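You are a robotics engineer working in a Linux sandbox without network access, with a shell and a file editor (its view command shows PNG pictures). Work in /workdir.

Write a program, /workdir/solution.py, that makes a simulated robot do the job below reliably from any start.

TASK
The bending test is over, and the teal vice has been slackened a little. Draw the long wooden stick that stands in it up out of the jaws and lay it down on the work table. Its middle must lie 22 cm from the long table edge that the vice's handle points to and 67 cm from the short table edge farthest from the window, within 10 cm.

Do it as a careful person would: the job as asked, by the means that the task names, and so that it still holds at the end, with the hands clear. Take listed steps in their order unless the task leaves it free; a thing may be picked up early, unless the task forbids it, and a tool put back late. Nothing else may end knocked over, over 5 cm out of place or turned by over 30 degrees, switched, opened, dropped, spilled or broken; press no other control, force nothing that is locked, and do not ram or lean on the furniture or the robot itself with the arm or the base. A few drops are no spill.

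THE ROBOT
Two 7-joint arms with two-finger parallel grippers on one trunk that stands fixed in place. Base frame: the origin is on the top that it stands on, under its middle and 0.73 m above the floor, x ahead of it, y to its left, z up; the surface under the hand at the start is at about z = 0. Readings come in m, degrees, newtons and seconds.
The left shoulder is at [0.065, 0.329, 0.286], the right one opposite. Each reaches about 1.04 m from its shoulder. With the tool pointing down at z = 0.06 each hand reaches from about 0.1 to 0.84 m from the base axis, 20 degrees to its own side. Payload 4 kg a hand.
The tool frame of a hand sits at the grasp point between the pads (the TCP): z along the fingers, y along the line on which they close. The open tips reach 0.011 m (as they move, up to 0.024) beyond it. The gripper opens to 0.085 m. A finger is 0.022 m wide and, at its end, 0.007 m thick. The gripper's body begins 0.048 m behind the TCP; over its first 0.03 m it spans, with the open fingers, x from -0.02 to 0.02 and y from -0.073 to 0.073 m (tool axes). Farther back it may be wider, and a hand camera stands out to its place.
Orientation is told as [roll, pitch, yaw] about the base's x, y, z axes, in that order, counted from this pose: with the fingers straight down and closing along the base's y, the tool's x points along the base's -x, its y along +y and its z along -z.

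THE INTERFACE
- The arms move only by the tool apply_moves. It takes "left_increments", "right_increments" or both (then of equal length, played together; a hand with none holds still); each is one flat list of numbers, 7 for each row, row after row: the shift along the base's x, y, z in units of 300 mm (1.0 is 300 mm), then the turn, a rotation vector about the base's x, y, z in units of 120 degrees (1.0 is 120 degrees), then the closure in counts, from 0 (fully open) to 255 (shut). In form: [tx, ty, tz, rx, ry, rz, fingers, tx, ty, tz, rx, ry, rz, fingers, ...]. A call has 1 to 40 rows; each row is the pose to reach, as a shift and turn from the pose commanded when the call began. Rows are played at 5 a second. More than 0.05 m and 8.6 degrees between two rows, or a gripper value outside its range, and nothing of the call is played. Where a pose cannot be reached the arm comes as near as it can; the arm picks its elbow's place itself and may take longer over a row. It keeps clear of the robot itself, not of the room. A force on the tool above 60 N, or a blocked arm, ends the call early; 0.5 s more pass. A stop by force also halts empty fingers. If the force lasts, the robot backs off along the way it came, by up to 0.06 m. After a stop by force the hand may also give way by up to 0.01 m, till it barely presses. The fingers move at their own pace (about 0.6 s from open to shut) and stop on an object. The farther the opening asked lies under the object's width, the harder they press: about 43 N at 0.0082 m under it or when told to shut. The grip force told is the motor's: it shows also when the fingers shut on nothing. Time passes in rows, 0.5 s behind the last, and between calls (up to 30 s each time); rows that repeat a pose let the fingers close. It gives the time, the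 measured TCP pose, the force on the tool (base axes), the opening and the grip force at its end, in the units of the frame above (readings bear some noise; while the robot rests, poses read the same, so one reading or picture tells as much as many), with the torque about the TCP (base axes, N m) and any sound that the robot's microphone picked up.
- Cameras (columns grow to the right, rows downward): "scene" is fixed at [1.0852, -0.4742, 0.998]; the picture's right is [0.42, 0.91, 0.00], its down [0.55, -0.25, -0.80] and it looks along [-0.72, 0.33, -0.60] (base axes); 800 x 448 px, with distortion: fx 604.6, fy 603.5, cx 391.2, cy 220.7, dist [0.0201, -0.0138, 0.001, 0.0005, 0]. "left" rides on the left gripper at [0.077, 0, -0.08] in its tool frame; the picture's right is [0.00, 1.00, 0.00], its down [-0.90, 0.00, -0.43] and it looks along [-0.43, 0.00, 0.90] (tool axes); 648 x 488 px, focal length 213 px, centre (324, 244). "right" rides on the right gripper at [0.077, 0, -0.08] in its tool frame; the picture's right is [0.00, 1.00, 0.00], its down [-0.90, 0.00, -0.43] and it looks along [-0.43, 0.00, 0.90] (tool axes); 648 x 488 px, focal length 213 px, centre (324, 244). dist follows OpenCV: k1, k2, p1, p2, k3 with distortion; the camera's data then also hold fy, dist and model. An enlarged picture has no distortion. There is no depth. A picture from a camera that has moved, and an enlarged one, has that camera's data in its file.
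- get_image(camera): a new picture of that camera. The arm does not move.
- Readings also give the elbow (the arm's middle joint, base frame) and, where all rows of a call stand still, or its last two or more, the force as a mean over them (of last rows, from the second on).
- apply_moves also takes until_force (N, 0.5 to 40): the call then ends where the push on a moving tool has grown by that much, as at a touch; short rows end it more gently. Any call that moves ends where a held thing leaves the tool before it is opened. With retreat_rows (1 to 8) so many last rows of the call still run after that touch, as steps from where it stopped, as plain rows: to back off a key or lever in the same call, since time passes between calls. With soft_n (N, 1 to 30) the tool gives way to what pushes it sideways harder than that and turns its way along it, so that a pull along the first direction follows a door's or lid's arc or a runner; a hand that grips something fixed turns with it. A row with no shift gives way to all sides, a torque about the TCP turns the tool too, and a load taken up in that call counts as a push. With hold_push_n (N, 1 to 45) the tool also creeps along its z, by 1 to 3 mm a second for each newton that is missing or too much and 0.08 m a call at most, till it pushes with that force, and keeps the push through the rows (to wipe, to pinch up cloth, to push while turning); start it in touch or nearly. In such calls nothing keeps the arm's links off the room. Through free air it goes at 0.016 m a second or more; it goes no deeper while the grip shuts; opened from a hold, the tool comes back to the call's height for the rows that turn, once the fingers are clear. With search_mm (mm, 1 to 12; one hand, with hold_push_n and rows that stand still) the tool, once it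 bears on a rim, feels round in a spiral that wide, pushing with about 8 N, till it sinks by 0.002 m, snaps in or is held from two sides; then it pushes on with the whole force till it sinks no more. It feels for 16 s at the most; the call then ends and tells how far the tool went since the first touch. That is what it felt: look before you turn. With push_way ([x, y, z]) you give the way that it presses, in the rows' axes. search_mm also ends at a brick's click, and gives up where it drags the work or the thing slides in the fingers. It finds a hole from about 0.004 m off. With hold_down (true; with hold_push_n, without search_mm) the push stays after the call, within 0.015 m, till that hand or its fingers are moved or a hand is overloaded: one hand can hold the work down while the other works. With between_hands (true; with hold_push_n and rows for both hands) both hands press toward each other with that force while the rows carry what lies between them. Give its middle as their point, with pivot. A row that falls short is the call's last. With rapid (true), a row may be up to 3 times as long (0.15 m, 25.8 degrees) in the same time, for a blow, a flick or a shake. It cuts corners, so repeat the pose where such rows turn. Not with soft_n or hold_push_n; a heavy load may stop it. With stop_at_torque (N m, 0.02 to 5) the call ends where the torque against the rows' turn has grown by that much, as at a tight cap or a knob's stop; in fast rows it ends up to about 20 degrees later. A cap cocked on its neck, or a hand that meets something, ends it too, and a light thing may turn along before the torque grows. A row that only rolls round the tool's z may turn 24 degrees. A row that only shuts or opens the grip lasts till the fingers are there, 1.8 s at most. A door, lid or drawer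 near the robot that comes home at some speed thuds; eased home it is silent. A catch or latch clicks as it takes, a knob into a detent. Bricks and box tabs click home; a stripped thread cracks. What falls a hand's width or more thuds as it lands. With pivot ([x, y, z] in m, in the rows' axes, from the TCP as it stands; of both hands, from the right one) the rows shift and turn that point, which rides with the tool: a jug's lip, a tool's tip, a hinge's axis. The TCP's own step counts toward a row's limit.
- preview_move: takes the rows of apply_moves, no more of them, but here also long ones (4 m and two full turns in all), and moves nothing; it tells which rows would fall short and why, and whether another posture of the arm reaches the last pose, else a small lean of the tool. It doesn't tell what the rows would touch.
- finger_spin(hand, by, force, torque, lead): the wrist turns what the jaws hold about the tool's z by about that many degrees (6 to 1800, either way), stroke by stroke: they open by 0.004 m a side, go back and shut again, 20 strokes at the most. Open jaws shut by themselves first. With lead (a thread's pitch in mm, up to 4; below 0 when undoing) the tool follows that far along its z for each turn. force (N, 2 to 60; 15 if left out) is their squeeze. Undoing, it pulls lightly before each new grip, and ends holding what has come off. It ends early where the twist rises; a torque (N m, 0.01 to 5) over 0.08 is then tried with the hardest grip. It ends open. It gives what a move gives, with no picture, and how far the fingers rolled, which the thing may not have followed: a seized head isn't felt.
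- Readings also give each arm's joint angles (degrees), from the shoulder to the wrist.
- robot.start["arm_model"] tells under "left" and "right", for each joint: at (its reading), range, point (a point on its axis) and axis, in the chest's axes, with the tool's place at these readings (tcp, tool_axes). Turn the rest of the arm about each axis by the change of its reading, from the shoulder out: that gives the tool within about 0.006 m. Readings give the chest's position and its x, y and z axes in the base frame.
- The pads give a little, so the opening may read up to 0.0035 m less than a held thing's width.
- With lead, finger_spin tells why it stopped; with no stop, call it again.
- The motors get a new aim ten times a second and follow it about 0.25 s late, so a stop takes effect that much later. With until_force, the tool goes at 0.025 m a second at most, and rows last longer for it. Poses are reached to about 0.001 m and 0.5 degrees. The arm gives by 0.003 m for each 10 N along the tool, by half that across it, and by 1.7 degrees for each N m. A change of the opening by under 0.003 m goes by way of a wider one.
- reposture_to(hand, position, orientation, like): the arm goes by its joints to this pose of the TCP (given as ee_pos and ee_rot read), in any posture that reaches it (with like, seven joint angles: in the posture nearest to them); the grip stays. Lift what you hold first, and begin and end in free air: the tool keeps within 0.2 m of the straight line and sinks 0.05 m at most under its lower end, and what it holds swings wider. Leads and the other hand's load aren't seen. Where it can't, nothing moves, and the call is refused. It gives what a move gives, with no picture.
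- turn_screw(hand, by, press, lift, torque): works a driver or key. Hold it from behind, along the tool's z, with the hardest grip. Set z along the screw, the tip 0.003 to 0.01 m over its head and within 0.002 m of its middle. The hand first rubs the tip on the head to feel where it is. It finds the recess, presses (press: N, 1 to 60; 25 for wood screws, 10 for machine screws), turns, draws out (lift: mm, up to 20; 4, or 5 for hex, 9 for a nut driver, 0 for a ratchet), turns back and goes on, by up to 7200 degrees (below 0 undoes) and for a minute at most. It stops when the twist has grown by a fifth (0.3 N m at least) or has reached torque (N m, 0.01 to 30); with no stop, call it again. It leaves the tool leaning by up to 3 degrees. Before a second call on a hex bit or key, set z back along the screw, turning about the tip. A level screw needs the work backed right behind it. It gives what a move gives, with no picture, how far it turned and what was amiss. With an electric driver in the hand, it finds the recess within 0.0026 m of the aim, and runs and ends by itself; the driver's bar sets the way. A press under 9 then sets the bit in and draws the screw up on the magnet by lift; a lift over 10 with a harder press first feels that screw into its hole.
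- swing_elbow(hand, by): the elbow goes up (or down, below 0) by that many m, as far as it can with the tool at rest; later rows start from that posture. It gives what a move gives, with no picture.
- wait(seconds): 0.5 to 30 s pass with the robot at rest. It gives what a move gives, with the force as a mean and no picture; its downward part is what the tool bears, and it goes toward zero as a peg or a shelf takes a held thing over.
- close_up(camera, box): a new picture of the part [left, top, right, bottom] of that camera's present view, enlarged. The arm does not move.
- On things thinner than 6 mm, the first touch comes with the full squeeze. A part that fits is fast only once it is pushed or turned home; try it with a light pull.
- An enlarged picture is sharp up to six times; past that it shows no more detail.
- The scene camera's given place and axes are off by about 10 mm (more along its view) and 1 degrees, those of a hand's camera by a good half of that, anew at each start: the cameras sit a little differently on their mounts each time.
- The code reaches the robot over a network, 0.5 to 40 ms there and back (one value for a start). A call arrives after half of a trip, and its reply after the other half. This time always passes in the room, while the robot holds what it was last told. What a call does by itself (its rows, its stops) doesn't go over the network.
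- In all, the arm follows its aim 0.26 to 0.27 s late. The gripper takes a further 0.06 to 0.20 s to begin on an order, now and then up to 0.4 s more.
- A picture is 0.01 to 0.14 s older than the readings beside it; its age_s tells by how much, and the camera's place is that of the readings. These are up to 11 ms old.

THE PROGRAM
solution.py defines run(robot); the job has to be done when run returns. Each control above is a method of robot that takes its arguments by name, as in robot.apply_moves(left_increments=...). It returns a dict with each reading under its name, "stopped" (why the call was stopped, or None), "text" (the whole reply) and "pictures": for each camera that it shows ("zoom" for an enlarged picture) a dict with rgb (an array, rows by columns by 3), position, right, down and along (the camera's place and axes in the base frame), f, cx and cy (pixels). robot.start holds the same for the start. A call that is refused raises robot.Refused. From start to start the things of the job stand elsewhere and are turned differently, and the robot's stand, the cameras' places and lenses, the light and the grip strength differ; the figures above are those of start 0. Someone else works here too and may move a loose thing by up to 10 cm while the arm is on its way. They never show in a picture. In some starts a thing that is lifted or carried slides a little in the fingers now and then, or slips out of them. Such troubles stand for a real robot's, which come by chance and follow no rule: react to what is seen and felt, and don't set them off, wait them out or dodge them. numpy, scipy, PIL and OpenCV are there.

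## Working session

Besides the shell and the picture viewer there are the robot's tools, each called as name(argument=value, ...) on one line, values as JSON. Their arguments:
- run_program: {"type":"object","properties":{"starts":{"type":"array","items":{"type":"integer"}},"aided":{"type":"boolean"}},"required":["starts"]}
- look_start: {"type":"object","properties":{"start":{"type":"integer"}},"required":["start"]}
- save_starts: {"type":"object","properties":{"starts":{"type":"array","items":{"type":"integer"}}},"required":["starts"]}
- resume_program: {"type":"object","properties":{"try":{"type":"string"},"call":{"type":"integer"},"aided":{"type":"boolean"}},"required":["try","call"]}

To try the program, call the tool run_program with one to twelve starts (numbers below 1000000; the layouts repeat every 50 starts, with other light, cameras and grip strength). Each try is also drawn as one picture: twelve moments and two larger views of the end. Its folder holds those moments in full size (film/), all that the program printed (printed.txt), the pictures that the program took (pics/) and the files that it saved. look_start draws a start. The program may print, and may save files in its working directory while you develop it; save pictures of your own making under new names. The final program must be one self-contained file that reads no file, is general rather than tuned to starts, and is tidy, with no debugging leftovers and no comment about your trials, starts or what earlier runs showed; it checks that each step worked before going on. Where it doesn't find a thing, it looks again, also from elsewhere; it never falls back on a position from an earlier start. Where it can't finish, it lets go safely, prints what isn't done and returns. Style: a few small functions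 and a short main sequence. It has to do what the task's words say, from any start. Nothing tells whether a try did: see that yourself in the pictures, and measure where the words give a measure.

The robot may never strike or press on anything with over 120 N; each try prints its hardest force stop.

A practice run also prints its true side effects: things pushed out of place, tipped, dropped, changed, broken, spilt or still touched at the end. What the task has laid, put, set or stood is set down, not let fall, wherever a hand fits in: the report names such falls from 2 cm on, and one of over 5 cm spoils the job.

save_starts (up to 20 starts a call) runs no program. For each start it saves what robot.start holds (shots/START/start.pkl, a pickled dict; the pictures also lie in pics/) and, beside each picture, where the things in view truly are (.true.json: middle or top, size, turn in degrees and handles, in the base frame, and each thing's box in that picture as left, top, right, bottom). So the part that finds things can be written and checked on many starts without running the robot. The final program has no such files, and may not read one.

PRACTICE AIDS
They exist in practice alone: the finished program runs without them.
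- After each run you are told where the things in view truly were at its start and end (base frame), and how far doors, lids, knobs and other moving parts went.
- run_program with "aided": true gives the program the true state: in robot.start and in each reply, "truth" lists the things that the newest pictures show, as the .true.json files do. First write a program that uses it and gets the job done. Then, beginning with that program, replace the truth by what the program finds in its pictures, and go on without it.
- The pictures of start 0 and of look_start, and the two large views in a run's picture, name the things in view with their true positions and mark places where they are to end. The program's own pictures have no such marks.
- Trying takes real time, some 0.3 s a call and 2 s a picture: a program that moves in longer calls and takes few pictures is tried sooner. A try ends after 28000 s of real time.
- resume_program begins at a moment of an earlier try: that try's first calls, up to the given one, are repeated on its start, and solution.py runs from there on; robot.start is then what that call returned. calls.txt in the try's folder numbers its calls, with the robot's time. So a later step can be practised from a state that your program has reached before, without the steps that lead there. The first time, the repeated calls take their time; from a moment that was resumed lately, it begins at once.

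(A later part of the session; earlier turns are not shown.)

View /workdir/runs/013_start102/film.png

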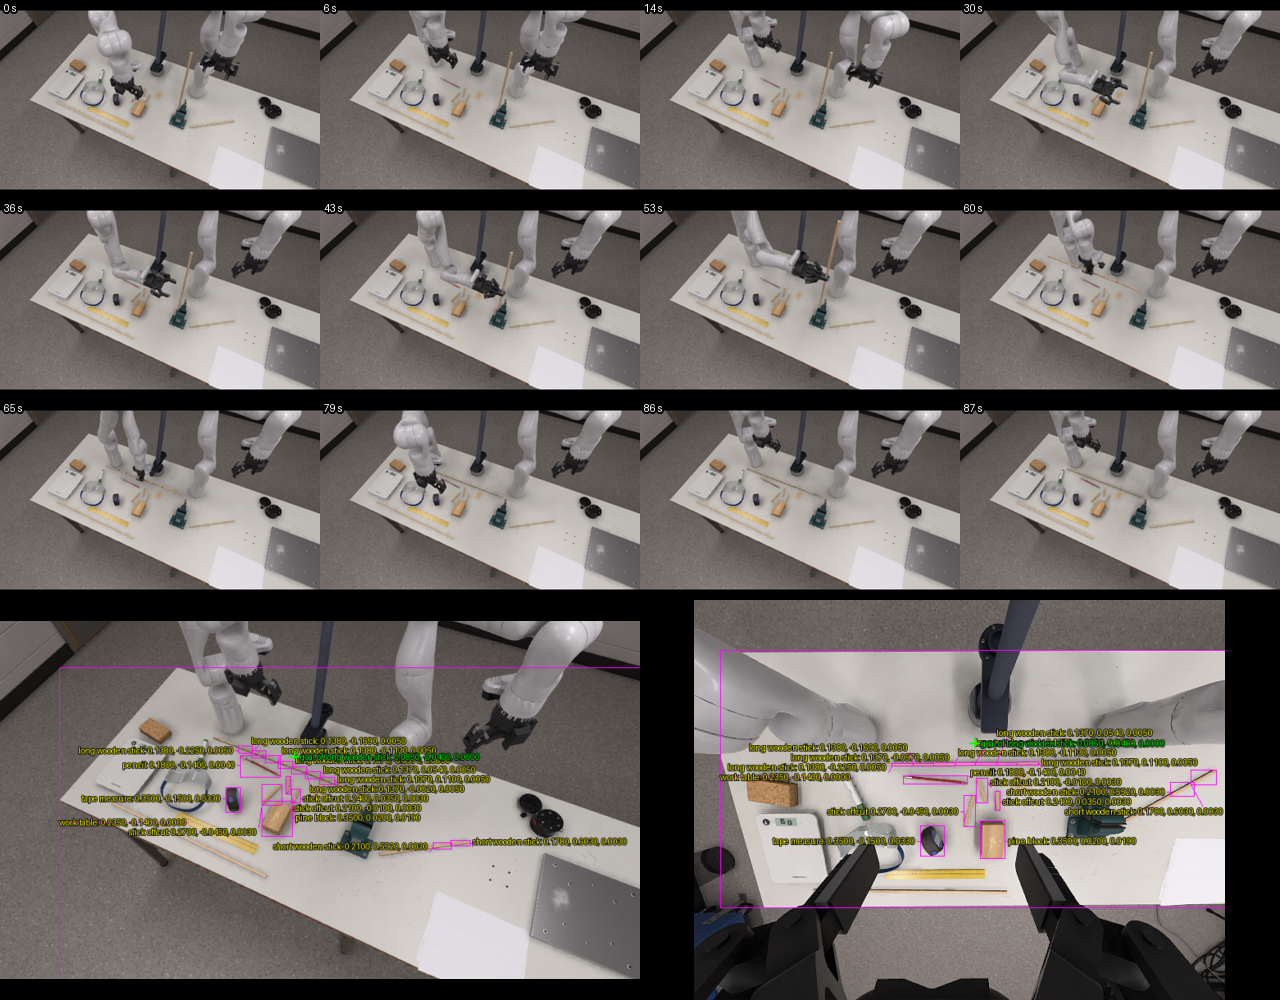

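```bash
cd /workdir; for d in runs/010_* runs/013_*; do echo -n "$d "; grep -m1 '^near' $d/log.txt | tr -d '\n'; echo -n " | "; grep -c 'stopped in row' $d/log.txt; done; grep -h '^push' runs/013_*/log.txt | wc -l
```

```text
runs/010_start16 near Stick(middle=array([0.332401  , 0.32278049, 0.3075    ]), axis=array([0., 0., 1.])) | 1
runs/010_start52 near Stick(middle=array([0.28326191, 0.26755484, 0.3075    ]), axis=array([0., 0., 1.])) | 1
runs/010_start56 near Stick(middle=array([0.33334115, 0.27144013, 0.3075    ]), axis=array([0., 0., 1.])) | 1
runs/010_start58 near Stick(middle=array([0.28351871, 0.27148239, 0.3075    ]), axis=array([0., 0., 1.])) | 1
runs/013_start102 near Stick(middle=array([0.28245876, 0.27085276, 0.3075    ]), axis=array([0., 0., 1.])) | 1
runs/013_start13 near Stick(middle=array([0.33414258, 0.26675403, 0.3075    ]), axis=array([0., 0., 1.])) | 1
runs/013_start18 near Stick(middle=array([0.33250008, 0.27294515, 0.3075    ]), axis=array([0., 0., 1.])) | 1
runs/013_start57 near Stick(middle=array([0.33345855, 0.27310529, 0.3075    ]), axis=array([0., 0., 1.])) | 1
runs/013_start6 near Stick(middle=array([0.33212472, 0.26718069, 0.3075    ]), axis=array([0., 0., 1.])) | 1
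runs/013_start60 near Stick(middle=array([0.33661806, 0.31748864, 0.3075    ]), axis=array([0., 0., 1.])) | 2
runs/013_start61 near Stick(middle=array([0.33230729, 0.27043473, 0.3075    ]), axis=array([0., 0., 1.])) | 1
runs/013_start62 near Stick(middle=array([0.3303386 , 0.27292019, 0.3075    ]), axis=array([0., 0., 1.])) | 1
runs/013_start64 near Stick(middle=array([0.33273585, 0.27156264, 0.3075    ]), axis=array([0., 0., 1.])) | 1
runs/013_start67 near Stick(middle=array([0.33336291, 0.3211948 , 0.3075    ]), axis=array([0., 0., 1.])) | 1
runs/013_start69 near Stick(middle=array([0.33068263, 0.27301674, 0.3075    ]), axis=array([0., 0., 1.])) | 1
runs/013_start9 near Stick(middle=array([0.33283715, 0.26531749, 0.3075    ]), axis=array([0., 0., 1.])) | 3
36
```

run_program(starts=[1000,2051,3108,4153,5204,6255,7307,8358,9411,10466,11517,12569])

```text
start 1000: the program ran to its end; ended at 93 s after 45 calls; force stops 0; side effects: none; picture: runs/014_start1000/film.png
truly, at the start (base frame, m): long wooden stick middle [0.335, 0.272, 0.308], turned 0.0 degrees; work table top [0.285, -0.14, 0.0], turned 0.0 degrees; long wooden stick middle [0.335, 0.272, 0.475], turned to -0.0 degrees (shut 0.0, open 100.0); long wooden stick middle [0.335, 0.272, 0.531], turned to -0.0 degrees (shut 0.0, open 100.0); long wooden stick middle [0.335, 0.272, 0.419], turned to -0.0 degrees (shut 0.0, open 100.0); long wooden stick middle [0.335, 0.272, 0.587], turned to 0.0 degrees (shut 0.0, open 100.0); long wooden stick middle [0.335, 0.272, 0.363], turned to -0.0 degrees (shut 0.0, open 100.0); long wooden stick middle [0.335, 0.272, 0.252], turned to 0.0 degrees (shut 0.0, open 100.0); long wooden stick middle [0.334, 0.272, 0.196], turned to 0.0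 degrees (shut 0.0, open 100.0); long wooden stick middle [0.334, 0.272, 0.14], turned to 0.0 degrees (shut 0.0, open 100.0); pine block middle [0.4, 0.02, 0.019], turned 0.0 degrees; long wooden stick middle [0.334, 0.272, 0.084], turned to 0.0 degrees (shut 0.0, open 100.0); spare wooden stick middle [0.591, 0.049, 0.003], turned to -0.0 degrees (shut 0.0, open 100.0); tape measure middle [0.4, -0.15, 0.033], turned 30.0 degrees; spare wooden stick middle [0.589, -0.006, 0.003], turned to -0.0 degrees (shut 0.0, open 100.0); vice handle middle [0.251, 0.294, 0.05], turned to 780.0 degrees (shut 0.0, open 4368.0)
truly, at the end (base frame, m): long wooden stick middle [0.144, -0.039, 0.005], turned 0.0 degrees; work table top [0.285, -0.14, 0.0], turned 0.0 degrees; long wooden stick middle [0.144, -0.095, 0.005], turned to 0.0 degrees (shut 0.0, open 100.0); pencil middle [0.23, -0.14, 0.004], turned 84.0 degrees; long wooden stick middle [0.144, -0.151, 0.005], turned to 0.0 degrees (shut 0.0, open 100.0); stick offcut middle [0.26, -0.01, 0.003], turned 20.0 degrees; long wooden stick middle [0.145, 0.017, 0.005], turned to -0.0 degrees (shut 0.0, open 100.0); long wooden stick middle [0.143, -0.207, 0.005], turned to 0.0 degrees (shut 0.0, open 100.0); stick offcut middle [0.32, -0.045, 0.003], turned -15.0 degrees; stick offcut middle [0.29, 0.035, 0.003], turned 5.0 degrees; long wooden stick middle [0.145, 0.073, 0.005], turned to -0.0 degrees (shut 0.0, open 100.0); tape measure middle [0.4, -0.15, 0.033], turned 30.0 degrees; long wooden stick middle [0.143, -0.263, 0.005], turned to -0.0 degrees (shut 0.0, open 100.0); short wooden stick middle [0.145, 0.502, 0.003], turned -57.0 degrees; short wooden stick middle [0.178, 0.452, 0.003], turned to -0.0 degrees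 (shut 0.0, open 100.0); vice handle middle [0.251, 0.294, 0.05], turned to 780.0 degrees (shut 0.0, open 4368.0)
truly, parts that move: long wooden stick turns from 0 (shut) to 100 (open) degrees: -0 at the start, -0 to -0 on the way, -0 at the end; long wooden stick turns from 0 (shut) to 100 (open) degrees: -0 at the start, -0 to -0 on the way, -0 at the end; long wooden stick turns from 0 (shut) to 100 (open) degrees: -0 at the start, -0 to -0 on the way, -0 at the end; long wooden stick turns from 0 (shut) to 100 (open) degrees: 0 at the start, 0 to 0 on the way, 0 at the end; long wooden stick turns from 0 (shut) to 100 (open) degrees: -0 at the start, -0 to -0 on the way, -0 at the end; long wooden stick turns from 0 (shut) to 100 (open) degrees: 0 at the start, 0 to 0 on the way, 0 at the end; long wooden stick turns from 0 (shut) to 100 (open) degrees: 0 at the start, 0 to 0 on the way, 0 at the end; long wooden stick turns from 0 (shut) to 100 (open) degrees: 0 at the start, 0 to 0.1 on the way, 0 at the end
Done: the stick lies on the table, its middle 0 cm from the goal.

start 2051: the program ran to its end; ended at 88 s after 43 calls; force stops 0; side effects: none; picture: runs/014_start2051/film.png
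truly, at the start (base frame, m): long wooden stick middle [0.335, 0.272, 0.308], turned 0.0 degrees; work table top [0.285, -0.14, 0.0], turned 0.0 degrees; long wooden stick middle [0.335, 0.272, 0.531], turned to -0.0 degrees (shut 0.0, open 100.0); long wooden stick middle [0.335, 0.272, 0.475], turned to -0.0 degrees (shut 0.0, open 100.0); long wooden stick middle [0.335, 0.272, 0.587], turned to 0.0 degrees (shut 0.0, open 100.0); long wooden stick middle [0.335, 0.272, 0.419], turned to -0.0 degrees (shut 0.0, open 100.0); long wooden stick middle [0.335, 0.272, 0.363], turned to -0.0 degrees (shut 0.0, open 100.0); long wooden stick middle [0.335, 0.272, 0.252], turned to 0.0 degrees (shut 0.0, open 100.0); long wooden stick middle [0.334, 0.272, 0.196], turned to 0.0 degrees (shut 0.0, open 100.0); long wooden stick middle [0.334, 0.272, 0.14], turned to 0.0 degrees (shut 0.0, open 100.0); long wooden stick middle [0.334, 0.272, 0.084], turned to 0.0 degrees (shut 0.0, open 100.0)
truly, at the end (base frame, m): long wooden stick middle [0.141, -0.049, 0.005], turned 0.0 degrees; work table top [0.285, -0.14, 0.0], turned 0.0 degrees; long wooden stick middle [0.14, -0.105, 0.005], turned to -0.0 degrees (shut 0.0, open 100.0); pencil middle [0.23, -0.14, 0.004], turned 84.0 degrees; long wooden stick middle [0.14, -0.161, 0.005], turned to 0.0 degrees (shut 0.0, open 100.0); long wooden stick middle [0.141, 0.007, 0.005], turned to 0.0 degrees (shut 0.0, open 100.0); stick offcut middle [0.26, -0.01, 0.003], turned 20.0 degrees; stick offcut middle [0.32, -0.045, 0.003], turned -15.0 degrees; long wooden stick middle [0.14, -0.216, 0.005], turned to 0.0 degrees (shut 0.0, open 100.0); long wooden stick middle [0.141, 0.063, 0.005], turned to 0.0 degrees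 (shut 0.0, open 100.0); stick offcut middle [0.29, 0.035, 0.003], turned 5.0 degrees; tape measure middle [0.4, -0.15, 0.033], turned 30.0 degrees; short wooden stick middle [0.157, 0.486, 0.003], turned to 0.0 degrees (shut 0.0, open 100.0); short wooden stick middle [0.125, 0.537, 0.003], turned to 0.0 degrees (shut 0.0, open 100.0); long wooden stick middle [0.14, -0.272, 0.005], turned to 0.0 degrees (shut 0.0, open 100.0); short wooden stick middle [0.19, 0.436, 0.003], turned -57.0 degrees
truly, parts that move: long wooden stick turns from 0 (shut) to 100 (open) degrees: -0 at the start, -0 to -0 on the way, -0 at the end; long wooden stick turns from 0 (shut) to 100 (open) degrees: -0 at the start, -0 to -0 on the way, -0 at the end; long wooden stick turns from 0 (shut) to 100 (open) degrees: 0 at the start, 0 to 0 on the way, 0 at the end; long wooden stick turns from 0 (shut) to 100 (open) degrees: -0 at the start, -0 to -0 on the way, -0 at the end; long wooden stick turns from 0 (shut) to 100 (open) degrees: -0 at the start, -0 to -0 on the way, -0 at the end; long wooden stick turns from 0 (shut) to 100 (open) degrees: 0 at the start, 0 to 0 on the way, 0 at the end; long wooden stick turns from 0 (shut) to 100 (open) degrees: 0 at the start, 0 to 0 on the way, 0 at the end; long wooden stick turns from 0 (shut) to 100 (open) degrees: 0 at the start, 0 to 0 on the way, -0 at the end
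Done: the stick lies on the table, its middle 1 cm from the goal.

start 3108: the program ran to its end; ended at 86 s after 43 calls; force stops 0; side effects: none; picture: runs/014_start3108/film.png
truly, at the start (base frame, m): long wooden stick middle [0.285, 0.272, 0.308], turned 0.0 degrees; work table top [0.235, -0.14, 0.0], turned 0.0 degrees; long wooden stick middle [0.285, 0.272, 0.475], turned to -0.0 degrees (shut 0.0, open 100.0); long wooden stick middle [0.285, 0.272, 0.531], turned to -0.0 degrees (shut 0.0, open 100.0); long wooden stick middle [0.285, 0.272, 0.419], turned to -0.0 degrees (shut 0.0, open 100.0); long wooden stick middle [0.285, 0.272, 0.587], turned to 0.0 degrees (shut 0.0, open 100.0); long wooden stick middle [0.285, 0.272, 0.363], turned to -0.0 degrees (shut 0.0, open 100.0); long wooden stick middle [0.285, 0.272, 0.252], turned to 0.0 degrees (shut 0.0, open 100.0); long wooden stick middle [0.284, 0.272, 0.196], turned to 0.0 degrees (shut 0.0, open 100.0); long wooden stick middle [0.284, 0.272, 0.14], turned to 0.0 degrees (shut 0.0, open 100.0); long wooden stick middle [0.284, 0.272, 0.084], turned to 0.0 degrees (shut 0.0, open 100.0); pine block middle [0.35, 0.02, 0.019], turned 0.0 degrees; vice jaw middle [0.26, 0.294, 0.047], slid to 0.0065 (shut 0.0, open 0.036); stick offcut middle [0.24, 0.035, 0.003], turned 5.0 degrees; stick offcut middle [0.27, -0.045, 0.003], turned -15.0 degrees; vice handle middle [0.201, 0.294, 0.05], turned to 780.0 degrees (shut 0.0, open 4368.0)
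truly, at the end (base frame, m): long wooden stick middle [0.136, -0.06, 0.005], turned 0.0 degrees; work table top [0.235, -0.14, 0.0], turned 0.0 degrees; long wooden stick middle [0.136, -0.116, 0.005], turned to -0.0 degrees (shut 0.0, open 100.0); pencil middle [0.18, -0.14, 0.004], turned 84.0 degrees; stick offcut middle [0.21, -0.01, 0.003], turned 20.0 degrees; long wooden stick middle [0.136, -0.004, 0.005], turned to 0.0 degrees (shut 0.0, open 100.0); stick offcut middle [0.27, -0.045, 0.003], turned -15.0 degrees; tape measure middle [0.35, -0.15, 0.033], turned 30.0 degrees; long wooden stick middle [0.136, -0.172, 0.005], turned to -0.0 degrees (shut 0.0, open 100.0); stick offcut middle [0.24, 0.035, 0.003], turned 5.0 degrees; long wooden stick middle [0.136, 0.052, 0.005], turned to 0.0 degrees (shut 0.0, open 100.0); pine block middle [0.35, 0.02, 0.019], turned 0.0 degrees; long wooden stick middle [0.136, -0.228, 0.005], turned to -0.0 degrees (shut 0.0, open 100.0); long wooden stick middle [0.136, 0.108, 0.005], turned to 0.0 degrees (shut 0.0, open 100.0); long wooden stick middle [0.136, -0.284, 0.005], turned to -0.0 degrees (shut 0.0, open 100.0)
truly, parts that move: long wooden stick turns from 0 (shut) to 100 (open) degrees: -0 at the start, -0 to -0 on the way, -0 at the end; long wooden stick turns from 0 (shut) to 100 (open) degrees: -0 at the start, -0 to -0 on the way, -0 at the end; long wooden stick turns from 0 (shut) to 100 (open) degrees: -0 at the start, -0 to -0 on the way, -0 at the end; long wooden stick turns from 0 (shut) to 100 (open) degrees: 0 at the start, 0 to 0 on the way, 0 at the end; long wooden stick turns from 0 (shut) to 100 (open) degrees: -0 at the start, -0 to -0 on the way, -0 at the end; long wooden stick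 turns from 0 (shut) to 100 (open) degrees: 0 at the start, 0 to 0 on the way, 0 at the end; long wooden stick turns from 0 (shut) to 100 (open) degrees: 0 at the start, 0 to 0 on the way, 0 at the end; long wooden stick turns from 0 (shut) to 100 (open) degrees: 0 at the start, 0 to 0 on the way, 0 at the end
Done: the stick lies on the table, its middle 5 cm from the goal.

start 4153: the program ran to its end; ended at 93 s after 45 calls; force stops 0; side effects: none; picture: runs/014_start4153/film.png
truly, at the start (base frame, m): long wooden stick middle [0.335, 0.322, 0.308], turned 0.0 degrees; work table top [0.285, -0.09, 0.0], turned 0.0 degrees; long wooden stick middle [0.335, 0.322, 0.475], turned to -0.0 degrees (shut 0.0, open 100.0); long wooden stick middle [0.335, 0.322, 0.419], turned to -0.0 degrees (shut 0.0, open 100.0); long wooden stick middle [0.335, 0.322, 0.531], turned to -0.0 degrees (shut 0.0, open 100.0); long wooden stick middle [0.335, 0.322, 0.363], turned to -0.0 degrees (shut 0.0, open 100.0); long wooden stick middle [0.335, 0.322, 0.587], turned to 0.0 degrees (shut 0.0, open 100.0); long wooden stick middle [0.335, 0.322, 0.252], turned to 0.0 degrees (shut 0.0, open 100.0); long wooden stick middle [0.334, 0.322, 0.196], turned to 0.0 degrees (shut 0.0, open 100.0); long wooden stick middle [0.334, 0.322, 0.14], turned to 0.0 degrees (shut 0.0, open 100.0); long wooden stick middle [0.334, 0.322, 0.084], turned to 0.0 degrees (shut 0.0, open 100.0); pine block middle [0.4, 0.07, 0.019], turned 0.0 degrees; tape measure middle [0.4, -0.1, 0.033], turned 30.0 degrees; vice jaw middle [0.31, 0.344, 0.047], slid to 0.0065 (shut 0.0, open 0.036); vice handle middle [0.251, 0.344, 0.05], turned to 780.0 degrees (shut 0.0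, open 4368.0); spare wooden stick middle [0.589, 0.044, 0.003], turned to -0.0 degrees (shut 0.0, open 100.0)
truly, at the end (base frame, m): long wooden stick middle [0.149, 0.008, 0.005], turned 0.0 degrees; work table top [0.285, -0.09, 0.0], turned 0.0 degrees; long wooden stick middle [0.148, -0.104, 0.005], turned to 0.0 degrees (shut 0.0, open 100.0); pencil middle [0.23, -0.09, 0.004], turned 84.0 degrees; long wooden stick middle [0.149, -0.048, 0.005], turned to -0.0 degrees (shut 0.0, open 100.0); long wooden stick middle [0.148, -0.16, 0.005], turned to 0.0 degrees (shut 0.0, open 100.0); long wooden stick middle [0.148, -0.216, 0.005], turned to 0.0 degrees (shut 0.0, open 100.0); stick offcut middle [0.26, 0.04, 0.003], turned 20.0 degrees; long wooden stick middle [0.149, 0.064, 0.005], turned to 0.0 degrees (shut 0.0, open 100.0); tape measure middle [0.4, -0.1, 0.033], turned 30.0 degrees; stick offcut middle [0.32, 0.005, 0.003], turned -15.0 degrees; long wooden stick middle [0.147, -0.272, 0.005], turned to 0.0 degrees (shut 0.0, open 100.0); stick offcut middle [0.29, 0.085, 0.003], turned 5.0 degrees; long wooden stick middle [0.15, 0.12, 0.005], turned to 0.0 degrees (shut 0.0, open 100.0)
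truly, parts that move: long wooden stick turns from 0 (shut) to 100 (open) degrees: -0 at the start, -0 to -0 on the way, -0 at the end; long wooden stick turns from 0 (shut) to 100 (open) degrees: -0 at the start, -0 to -0 on the way, -0 at the end; long wooden stick turns from 0 (shut) to 100 (open) degrees: -0 at the start, -0 to -0 on the way, -0 at the end; long wooden stick turns from 0 (shut) to 100 (open) degrees: -0 at the start, -0 to -0 on the way, -0 at the end; long wooden stick turns from 0 (shut) to 100 (open) degrees: 0 at the start, 0 to 0 on the way, 0 at the end; long wooden stick turns from 0 (shut) to 100 (open) degrees: 0 at the start, 0 to 0 on the way, 0 at the end; long wooden stick turns from 0 (shut) to 100 (open) degrees: 0 at the start, 0 to 0 on the way, 0 at the end; long wooden stick turns from 0 (shut) to 100 (open) degrees: 0 at the start, 0 to 0 on the way, -0 at the end
Done: the stick lies on the table, its middle 1 cm from the goal.

start 5204: the program ran to its end; ended at 90 s after 45 calls; force stops 0; side effects: none; picture: runs/014_start5204/film.png
truly, at the start (base frame, m): long wooden stick middle [0.335, 0.322, 0.308], turned 0.0 degrees; work table top [0.285, -0.09, 0.0], turned 0.0 degrees; long wooden stick middle [0.335, 0.322, 0.531], turned to -0.0 degrees (shut 0.0, open 100.0); long wooden stick middle [0.335, 0.322, 0.475], turned to -0.0 degrees (shut 0.0, open 100.0); long wooden stick middle [0.335, 0.322, 0.587], turned to 0.0 degrees (shut 0.0, open 100.0); long wooden stick middle [0.335, 0.322, 0.419], turned to -0.0 degrees (shut 0.0, open 100.0); long wooden stick middle [0.335, 0.322, 0.363], turned to -0.0 degrees (shut 0.0, open 100.0); long wooden stick middle [0.335, 0.322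, 0.252], turned to 0.0 degrees (shut 0.0, open 100.0); long wooden stick middle [0.334, 0.322, 0.196], turned to 0.0 degrees (shut 0.0, open 100.0); long wooden stick middle [0.334, 0.322, 0.14], turned to 0.0 degrees (shut 0.0, open 100.0); pine block middle [0.4, 0.07, 0.019], turned 0.0 degrees; tape measure middle [0.4, -0.1, 0.033], turned 30.0 degrees; long wooden stick middle [0.334, 0.322, 0.084], turned to 0.0 degrees (shut 0.0, open 100.0); spare wooden stick middle [0.589, 0.044, 0.003], turned to -0.0 degrees (shut 0.0, open 100.0); spare wooden stick middle [0.591, 0.099, 0.003], turned to -0.0 degrees (shut 0.0, open 100.0); stick offcut middle [0.32, 0.005, 0.003], turned -15.0 degrees
truly, at the end (base frame, m): long wooden stick middle [0.148, 0.017, 0.005], turned 1.0 degrees; work table top [0.285, -0.09, 0.0], turned 0.0 degrees; long wooden stick middle [0.149, -0.095, 0.005], turned to -0.0 degrees (shut 0.0, open 100.0); pencil middle [0.23, -0.09, 0.004], turned 84.0 degrees; long wooden stick middle [0.148, -0.039, 0.005], turned to -0.0 degrees (shut 0.0, open 100.0); long wooden stick middle [0.149, -0.151, 0.005], turned to 0.0 degrees (shut 0.0, open 100.0); long wooden stick middle [0.15, -0.207, 0.005], turned to 0.0 degrees (shut 0.0, open 100.0); stick offcut middle [0.26, 0.04, 0.003], turned 20.0 degrees; tape measure middle [0.4, -0.1, 0.033], turned 30.0 degrees; stick offcut middle [0.32, 0.005, 0.003], turned -15.0 degrees; long wooden stick middle [0.147, 0.073, 0.005], turned to 0.0 degrees (shut 0.0, open 100.0); vice handle middle [0.251, 0.344, 0.05], turned to 780.0 degrees (shut 0.0, open 4368.0); long wooden stick middle [0.15, -0.262, 0.005], turned to 0.0 degrees (shut 0.0, open 100.0); stick offcut middle [0.29, 0.085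, 0.003], turned 5.0 degrees
truly, parts that move: long wooden stick turns from 0 (shut) to 100 (open) degrees: -0 at the start, -0 to -0 on the way, -0 at the end; long wooden stick turns from 0 (shut) to 100 (open) degrees: -0 at the start, -0 to -0 on the way, -0 at the end; long wooden stick turns from 0 (shut) to 100 (open) degrees: 0 at the start, 0 to 0 on the way, 0 at the end; long wooden stick turns from 0 (shut) to 100 (open) degrees: -0 at the start, -0 to -0 on the way, -0 at the end; long wooden stick turns from 0 (shut) to 100 (open) degrees: -0 at the start, -0 to -0 on the way, -0 at the end; long wooden stick turns from 0 (shut) to 100 (open) degrees: 0 at the start, 0 to 0 on the way, 0 at the end; long wooden stick turns from 0 (shut) to 100 (open) degrees: 0 at the start, 0 to 0 on the way, 0 at the end; long wooden stick turns from 0 (shut) to 100 (open) degrees: 0 at the start, 0 to 0.1 on the way, -0 at the end
Done: the stick lies on the table, its middle 1 cm from the goal.

start 6255: the program ran to its end; ended at 110 s after 57 calls; force stops 0; side effects: none; picture: runs/014_start6255/film.png
truly, at the start (base frame, m): long wooden stick middle [0.335, 0.272, 0.308], turned 0.0 degrees; work table top [0.285, -0.14, 0.0], turned 0.0 degrees; long wooden stick middle [0.335, 0.272, 0.475], turned to -0.0 degrees (shut 0.0, open 100.0); long wooden stick middle [0.335, 0.272, 0.419], turned to -0.0 degrees (shut 0.0, open 100.0); long wooden stick middle [0.335, 0.272, 0.531], turned to -0.0 degrees (shut 0.0, open 100.0); long wooden stick middle [0.335, 0.272, 0.363], turned to -0.0 degrees (shut 0.0, open 100.0); long wooden stick middle [0.335, 0.272, 0.587], turned to 0.0 degrees (shut 0.0, open 100.0); long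 wooden stick middle [0.335, 0.272, 0.252], turned to 0.0 degrees (shut 0.0, open 100.0); long wooden stick middle [0.334, 0.272, 0.196], turned to 0.0 degrees (shut 0.0, open 100.0); long wooden stick middle [0.334, 0.272, 0.14], turned to 0.0 degrees (shut 0.0, open 100.0); long wooden stick middle [0.334, 0.272, 0.084], turned to 0.0 degrees (shut 0.0, open 100.0); vice handle middle [0.251, 0.294, 0.05], turned to 780.0 degrees (shut 0.0, open 4368.0); vice jaw middle [0.31, 0.294, 0.047], slid to 0.0065 (shut 0.0, open 0.036); long wooden stick middle [0.334, 0.272, 0.028], turned to 0.0 degrees (shut 0.0, open 100.0)
truly, at the end (base frame, m): long wooden stick middle [0.141, -0.038, 0.005], turned 1.0 degrees; work table top [0.285, -0.14, 0.0], turned 0.0 degrees; long wooden stick middle [0.142, -0.093, 0.005], turned to -0.0 degrees (shut 0.0, open 100.0); pencil middle [0.23, -0.14, 0.004], turned 84.0 degrees; long wooden stick middle [0.143, -0.149, 0.005], turned to -0.0 degrees (shut 0.0, open 100.0); stick offcut middle [0.26, -0.01, 0.003], turned 20.0 degrees; long wooden stick middle [0.14, 0.018, 0.005], turned to 0.0 degrees (shut 0.0, open 100.0); long wooden stick middle [0.144, -0.205, 0.005], turned to -0.0 degrees (shut 0.0, open 100.0); stick offcut middle [0.32, -0.045, 0.003], turned -15.0 degrees; stick offcut middle [0.29, 0.035, 0.003], turned 5.0 degrees; long wooden stick middle [0.139, 0.074, 0.005], turned to 0.0 degrees (shut 0.0, open 100.0); tape measure middle [0.4, -0.15, 0.033], turned 30.0 degrees; short wooden stick middle [0.116, 0.488, 0.003], turned to 0.0 degrees (shut 0.0, open 100.0); long wooden stick middle [0.144, -0.261, 0.005], turned to -0.0 degrees (shut 0.0, open 100.0); short wooden stick middle [0.148, 0.437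, 0.003], turned to 0.0 degrees (shut 0.0, open 100.0); pine block middle [0.4, 0.02, 0.019], turned 0.0 degrees
truly, parts that move: long wooden stick turns from 0 (shut) to 100 (open) degrees: -0 at the start, -0 to -0 on the way, -0 at the end; long wooden stick turns from 0 (shut) to 100 (open) degrees: -0 at the start, -0 to -0 on the way, -0 at the end; long wooden stick turns from 0 (shut) to 100 (open) degrees: -0 at the start, -0 to -0 on the way, -0 at the end; long wooden stick turns from 0 (shut) to 100 (open) degrees: -0 at the start, -0 to -0 on the way, -0 at the end; long wooden stick turns from 0 (shut) to 100 (open) degrees: 0 at the start, 0 to 0 on the way, 0 at the end; long wooden stick turns from 0 (shut) to 100 (open) degrees: 0 at the start, 0 to 0 on the way, 0 at the end; long wooden stick turns from 0 (shut) to 100 (open) degrees: 0 at the start, 0 to 0 on the way, 0 at the end; long wooden stick turns from 0 (shut) to 100 (open) degrees: 0 at the start, 0 to 0.2 on the way, 0 at the end
Done: the stick lies on the table, its middle 0 cm from the goal.

start 7307: the program ran to its end; ended at 94 s after 47 calls; force stops 0; side effects: none; picture: runs/014_start7307/film.png
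truly, at the start (base frame, m): long wooden stick middle [0.335, 0.272, 0.308], turned 0.0 degrees; work table top [0.285, -0.14, 0.0], turned 0.0 degrees; long wooden stick middle [0.335, 0.272, 0.475], turned to -0.0 degrees (shut 0.0, open 100.0); long wooden stick middle [0.335, 0.272, 0.419], turned to -0.0 degrees (shut 0.0, open 100.0); long wooden stick middle [0.335, 0.272, 0.531], turned to -0.0 degrees (shut 0.0, open 100.0); long wooden stick middle [0.335, 0.272, 0.363], turned to -0.0 degrees (shut 0.0, open 100.0); long wooden stick middle [0.335, 0.272, 0.587], turned to 0.0 degrees (shut 0.0, open 100.0); long wooden stick middle [0.335, 0.272, 0.252], turned to 0.0 degrees (shut 0.0, open 100.0); long wooden stick middle [0.334, 0.272, 0.196], turned to 0.0 degrees (shut 0.0, open 100.0); long wooden stick middle [0.334, 0.272, 0.14], turned to 0.0 degrees (shut 0.0, open 100.0); long wooden stick middle [0.334, 0.272, 0.084], turned to 0.0 degrees (shut 0.0, open 100.0); pine block middle [0.4, 0.02, 0.019], turned 0.0 degrees; tape measure middle [0.4, -0.15, 0.033], turned 30.0 degrees; vice handle middle [0.251, 0.294, 0.05], turned to 780.0 degrees (shut 0.0, open 4368.0); vice jaw middle [0.31, 0.294, 0.047], slid to 0.0065 (shut 0.0, open 0.036); spare wooden stick middle [0.589, -0.006, 0.003], turned to -0.0 degrees (shut 0.0, open 100.0)
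truly, at the end (base frame, m): long wooden stick middle [0.143, -0.045, 0.005], turned 0.0 degrees; work table top [0.285, -0.14, 0.0], turned 0.0 degrees; long wooden stick middle [0.143, -0.101, 0.005], turned to -0.0 degrees (shut 0.0, open 100.0); pencil middle [0.23, -0.14, 0.004], turned 84.0 degrees; long wooden stick middle [0.143, -0.157, 0.005], turned to -0.0 degrees (shut 0.0, open 100.0); long wooden stick middle [0.144, 0.011, 0.005], turned to 0.0 degrees (shut 0.0, open 100.0); stick offcut middle [0.26, -0.01, 0.003], turned 20.0 degrees; stick offcut middle [0.32, -0.045, 0.003], turned -15.0 degrees; long wooden stick middle [0.143, -0.213, 0.005], turned to -0.0 degrees (shut 0.0, open 100.0); long wooden stick middle [0.144, 0.067, 0.005], turned to 0.0 degrees (shut 0.0, open 100.0); stick offcut middle [0.29, 0.035, 0.003], turned 5.0 degrees; tape measure middle [0.4, -0.15, 0.033], turned 30.0 degrees; long wooden stick middle [0.143, -0.269, 0.005], turned to -0.0 degrees (shut 0.0, open 100.0); long wooden stick middle [0.144, 0.122, 0.005], turned to 0.0 degrees (shut 0.0, open 100.0); pine block middle [0.4, 0.02, 0.019], turned 0.0 degrees
truly, parts that move: long wooden stick turns from 0 (shut) to 100 (open) degrees: -0 at the start, -0 to -0 on the way, -0 at the end; long wooden stick turns from 0 (shut) to 100 (open) degrees: -0 at the start, -0 to -0 on the way, -0 at the end; long wooden stick turns from 0 (shut) to 100 (open) degrees: -0 at the start, -0 to -0 on the way, -0 at the end; long wooden stick turns from 0 (shut) to 100 (open) degrees: -0 at the start, -0 to -0 on the way, -0 at the end; long wooden stick turns from 0 (shut) to 100 (open) degrees: 0 at the start, 0 to 0 on the way, 0 at the end; long wooden stick turns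 from 0 (shut) to 100 (open) degrees: 0 at the start, 0 to 0 on the way, 0 at the end; long wooden stick turns from 0 (shut) to 100 (open) degrees: 0 at the start, 0 to 0 on the way, 0 at the end; long wooden stick turns from 0 (shut) to 100 (open) degrees: 0 at the start, 0 to 0.2 on the way, 0 at the end
Done: the stick lies on the table, its middle 1 cm from the goal.

start 8358: the program ran to its end; ended at 88 s after 43 calls; force stops 0; side effects: none; picture: runs/014_start8358/film.png
truly, at the start (base frame, m): long wooden stick middle [0.285, 0.272, 0.308], turned 0.0 degrees; work table top [0.235, -0.14, 0.0], turned 0.0 degrees; long wooden stick middle [0.285, 0.272, 0.531], turned to -0.0 degrees (shut 0.0, open 100.0); long wooden stick middle [0.285, 0.272, 0.475], turned to -0.0 degrees (shut 0.0, open 100.0); long wooden stick middle [0.285, 0.272, 0.419], turned to -0.0 degrees (shut 0.0, open 100.0); long wooden stick middle [0.285, 0.272, 0.363], turned to -0.0 degrees (shut 0.0, open 100.0); long wooden stick middle [0.285, 0.272, 0.252], turned to 0.0 degrees (shut 0.0, open 100.0); long wooden stick middle [0.284, 0.272, 0.196], turned to 0.0 degrees (shut 0.0, open 100.0); long wooden stick middle [0.284, 0.272, 0.14], turned to 0.0 degrees (shut 0.0, open 100.0); pine block middle [0.35, 0.02, 0.019], turned 0.0 degrees; spare wooden stick middle [0.539, -0.006, 0.003], turned to -0.0 degrees (shut 0.0, open 100.0); long wooden stick middle [0.284, 0.272, 0.084], turned to 0.0 degrees (shut 0.0, open 100.0); spare wooden stick middle [0.541, 0.049, 0.003], turned to -0.0 degrees (shut 0.0, open 100.0); spare wooden stick middle [0.538, -0.062, 0.003], turned to -0.0 degrees (shut 0.0, open 100.0); tape measure middle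 [0.35, -0.15, 0.033], turned 30.0 degrees; spare wooden stick middle [0.537, -0.118, 0.003], turned to -0.0 degrees (shut 0.0, open 100.0)
truly, at the end (base frame, m): long wooden stick middle [0.13, -0.06, 0.005], turned 1.0 degrees; work table top [0.235, -0.14, 0.0], turned 0.0 degrees; long wooden stick middle [0.132, -0.116, 0.005], turned to 0.0 degrees (shut 0.0, open 100.0); pencil middle [0.18, -0.14, 0.004], turned 84.0 degrees; stick offcut middle [0.21, -0.01, 0.003], turned 20.0 degrees; stick offcut middle [0.27, -0.045, 0.003], turned -15.0 degrees; long wooden stick middle [0.129, -0.004, 0.005], turned to 0.0 degrees (shut 0.0, open 100.0); tape measure middle [0.35, -0.15, 0.033], turned 30.0 degrees; long wooden stick middle [0.133, -0.172, 0.005], turned to 0.0 degrees (shut 0.0, open 100.0); stick offcut middle [0.24, 0.035, 0.003], turned 5.0 degrees; long wooden stick middle [0.128, 0.052, 0.005], turned to 0.0 degrees (shut 0.0, open 100.0); pine block middle [0.35, 0.02, 0.019], turned 0.0 degrees; long wooden stick middle [0.135, -0.228, 0.005], turned to 0.0 degrees (shut 0.0, open 100.0); vice handle middle [0.201, 0.294, 0.05], turned to 780.0 degrees (shut 0.0, open 4368.0); short wooden stick middle [0.086, 0.401, 0.003], turned to -0.0 degrees (shut 0.0, open 100.0); short wooden stick middle [0.054, 0.452, 0.003], turned to -0.0 degrees (shut 0.0, open 100.0)
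truly, parts that move: long wooden stick turns from 0 (shut) to 100 (open) degrees: -0 at the start, -0 to -0 on the way, -0 at the end; long wooden stick turns from 0 (shut) to 100 (open) degrees: -0 at the start, -0 to -0 on the way, -0 at the end; long wooden stick turns from 0 (shut) to 100 (open) degrees: -0 at the start, -0 to -0 on the way, -0 at the end; long wooden stick turns from 0 (shut) to 100 (open) degrees: -0 at the start, -0 to -0 on the way, -0 at the end; long wooden stick turns from 0 (shut) to 100 (open) degrees: 0 at the start, 0 to 0 on the way, 0 at the end; long wooden stick turns from 0 (shut) to 100 (open) degrees: 0 at the start, 0 to 0 on the way, -0 at the end; long wooden stick turns from 0 (shut) to 100 (open) degrees: 0 at the start, 0 to 0 on the way, 0 at the end; spare wooden stick turns from 0 (shut) to 100 (open) degrees: -0 at the start, -0 to -0 on the way, -0 at the end
Done: the stick lies on the table, its middle 4 cm from the goal.

start 9411: the program ran to its end; ended at 89 s after 45 calls; force stops 0; side effects: none; picture: runs/014_start9411/film.png
truly, at the start (base frame, m): long wooden stick middle [0.335, 0.272, 0.308], turned 0.0 degrees; work table top [0.285, -0.14, 0.0], turned 0.0 degrees; long wooden stick middle [0.335, 0.272, 0.419], turned to -0.0 degrees (shut 0.0, open 100.0); long wooden stick middle [0.335, 0.272, 0.475], turned to -0.0 degrees (shut 0.0, open 100.0); long wooden stick middle [0.335, 0.272, 0.363], turned to -0.0 degrees (shut 0.0, open 100.0); long wooden stick middle [0.335, 0.272, 0.531], turned to -0.0 degrees (shut 0.0, open 100.0); long wooden stick middle [0.335, 0.272, 0.587], turned to 0.0 degrees (shut 0.0, open 100.0); long wooden stick middle [0.335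, 0.272, 0.252], turned to 0.0 degrees (shut 0.0, open 100.0); long wooden stick middle [0.334, 0.272, 0.196], turned to 0.0 degrees (shut 0.0, open 100.0); long wooden stick middle [0.334, 0.272, 0.14], turned to 0.0 degrees (shut 0.0, open 100.0); long wooden stick middle [0.334, 0.272, 0.084], turned to 0.0 degrees (shut 0.0, open 100.0); vice jaw middle [0.31, 0.294, 0.047], slid to 0.0065 (shut 0.0, open 0.036); vice handle middle [0.251, 0.294, 0.05], turned to 780.0 degrees (shut 0.0, open 4368.0); long wooden stick middle [0.334, 0.272, 0.028], turned to 0.0 degrees (shut 0.0, open 100.0); pine block middle [0.4, 0.02, 0.019], turned 0.0 degrees; tape measure middle [0.4, -0.15, 0.033], turned 30.0 degrees
truly, at the end (base frame, m): long wooden stick middle [0.145, -0.048, 0.005], turned 0.0 degrees; work table top [0.285, -0.14, 0.0], turned 0.0 degrees; long wooden stick middle [0.145, -0.104, 0.005], turned to 0.0 degrees (shut 0.0, open 100.0); pencil middle [0.23, -0.14, 0.004], turned 84.0 degrees; long wooden stick middle [0.145, -0.16, 0.005], turned to 0.0 degrees (shut 0.0, open 100.0); long wooden stick middle [0.145, 0.008, 0.005], turned to -0.0 degrees (shut 0.0, open 100.0); stick offcut middle [0.26, -0.01, 0.003], turned 20.0 degrees; stick offcut middle [0.32, -0.045, 0.003], turned -15.0 degrees; short wooden stick middle [0.19, 0.571, 0.003], turned -57.0 degrees; long wooden stick middle [0.144, -0.216, 0.005], turned to 0.0 degrees (shut 0.0, open 100.0); short wooden stick middle [0.223, 0.521, 0.003], turned to -0.0 degrees (shut 0.0, open 100.0); long wooden stick middle [0.145, 0.064, 0.005], turned to -0.0 degrees (shut 0.0, open 100.0); stick offcut middle [0.29, 0.035, 0.003], turned 5.0 degrees; short wooden stick middle [0.157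, 0.621, 0.003], turned to 0.0 degrees (shut 0.0, open 100.0); tape measure middle [0.4, -0.15, 0.033], turned 30.0 degrees; short wooden stick middle [0.255, 0.47, 0.003], turned to -0.0 degrees (shut 0.0, open 100.0)
truly, parts that move: long wooden stick turns from 0 (shut) to 100 (open) degrees: -0 at the start, -0 to -0 on the way, 0 at the end; long wooden stick turns from 0 (shut) to 100 (open) degrees: -0 at the start, -0 to -0 on the way, 0 at the end; long wooden stick turns from 0 (shut) to 100 (open) degrees: -0 at the start, -0 to -0 on the way, 0 at the end; long wooden stick turns from 0 (shut) to 100 (open) degrees: -0 at the start, -0 to -0 on the way, 0 at the end; long wooden stick turns from 0 (shut) to 100 (open) degrees: 0 at the start, 0 to 0 on the way, 0 at the end; long wooden stick turns from 0 (shut) to 100 (open) degrees: 0 at the start, 0 to 0 on the way, 0 at the end; long wooden stick turns from 0 (shut) to 100 (open) degrees: 0 at the start, 0 to 0 on the way, 0 at the end; long wooden stick turns from 0 (shut) to 100 (open) degrees: 0 at the start, 0 to 0 on the way, 0 at the end
Done: the stick lies on the table, its middle 1 cm from the goal.

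start 10466: the program ran to its end; ended at 93 s after 45 calls; force stops 0; side effects: none; picture: runs/014_start10466/film.png
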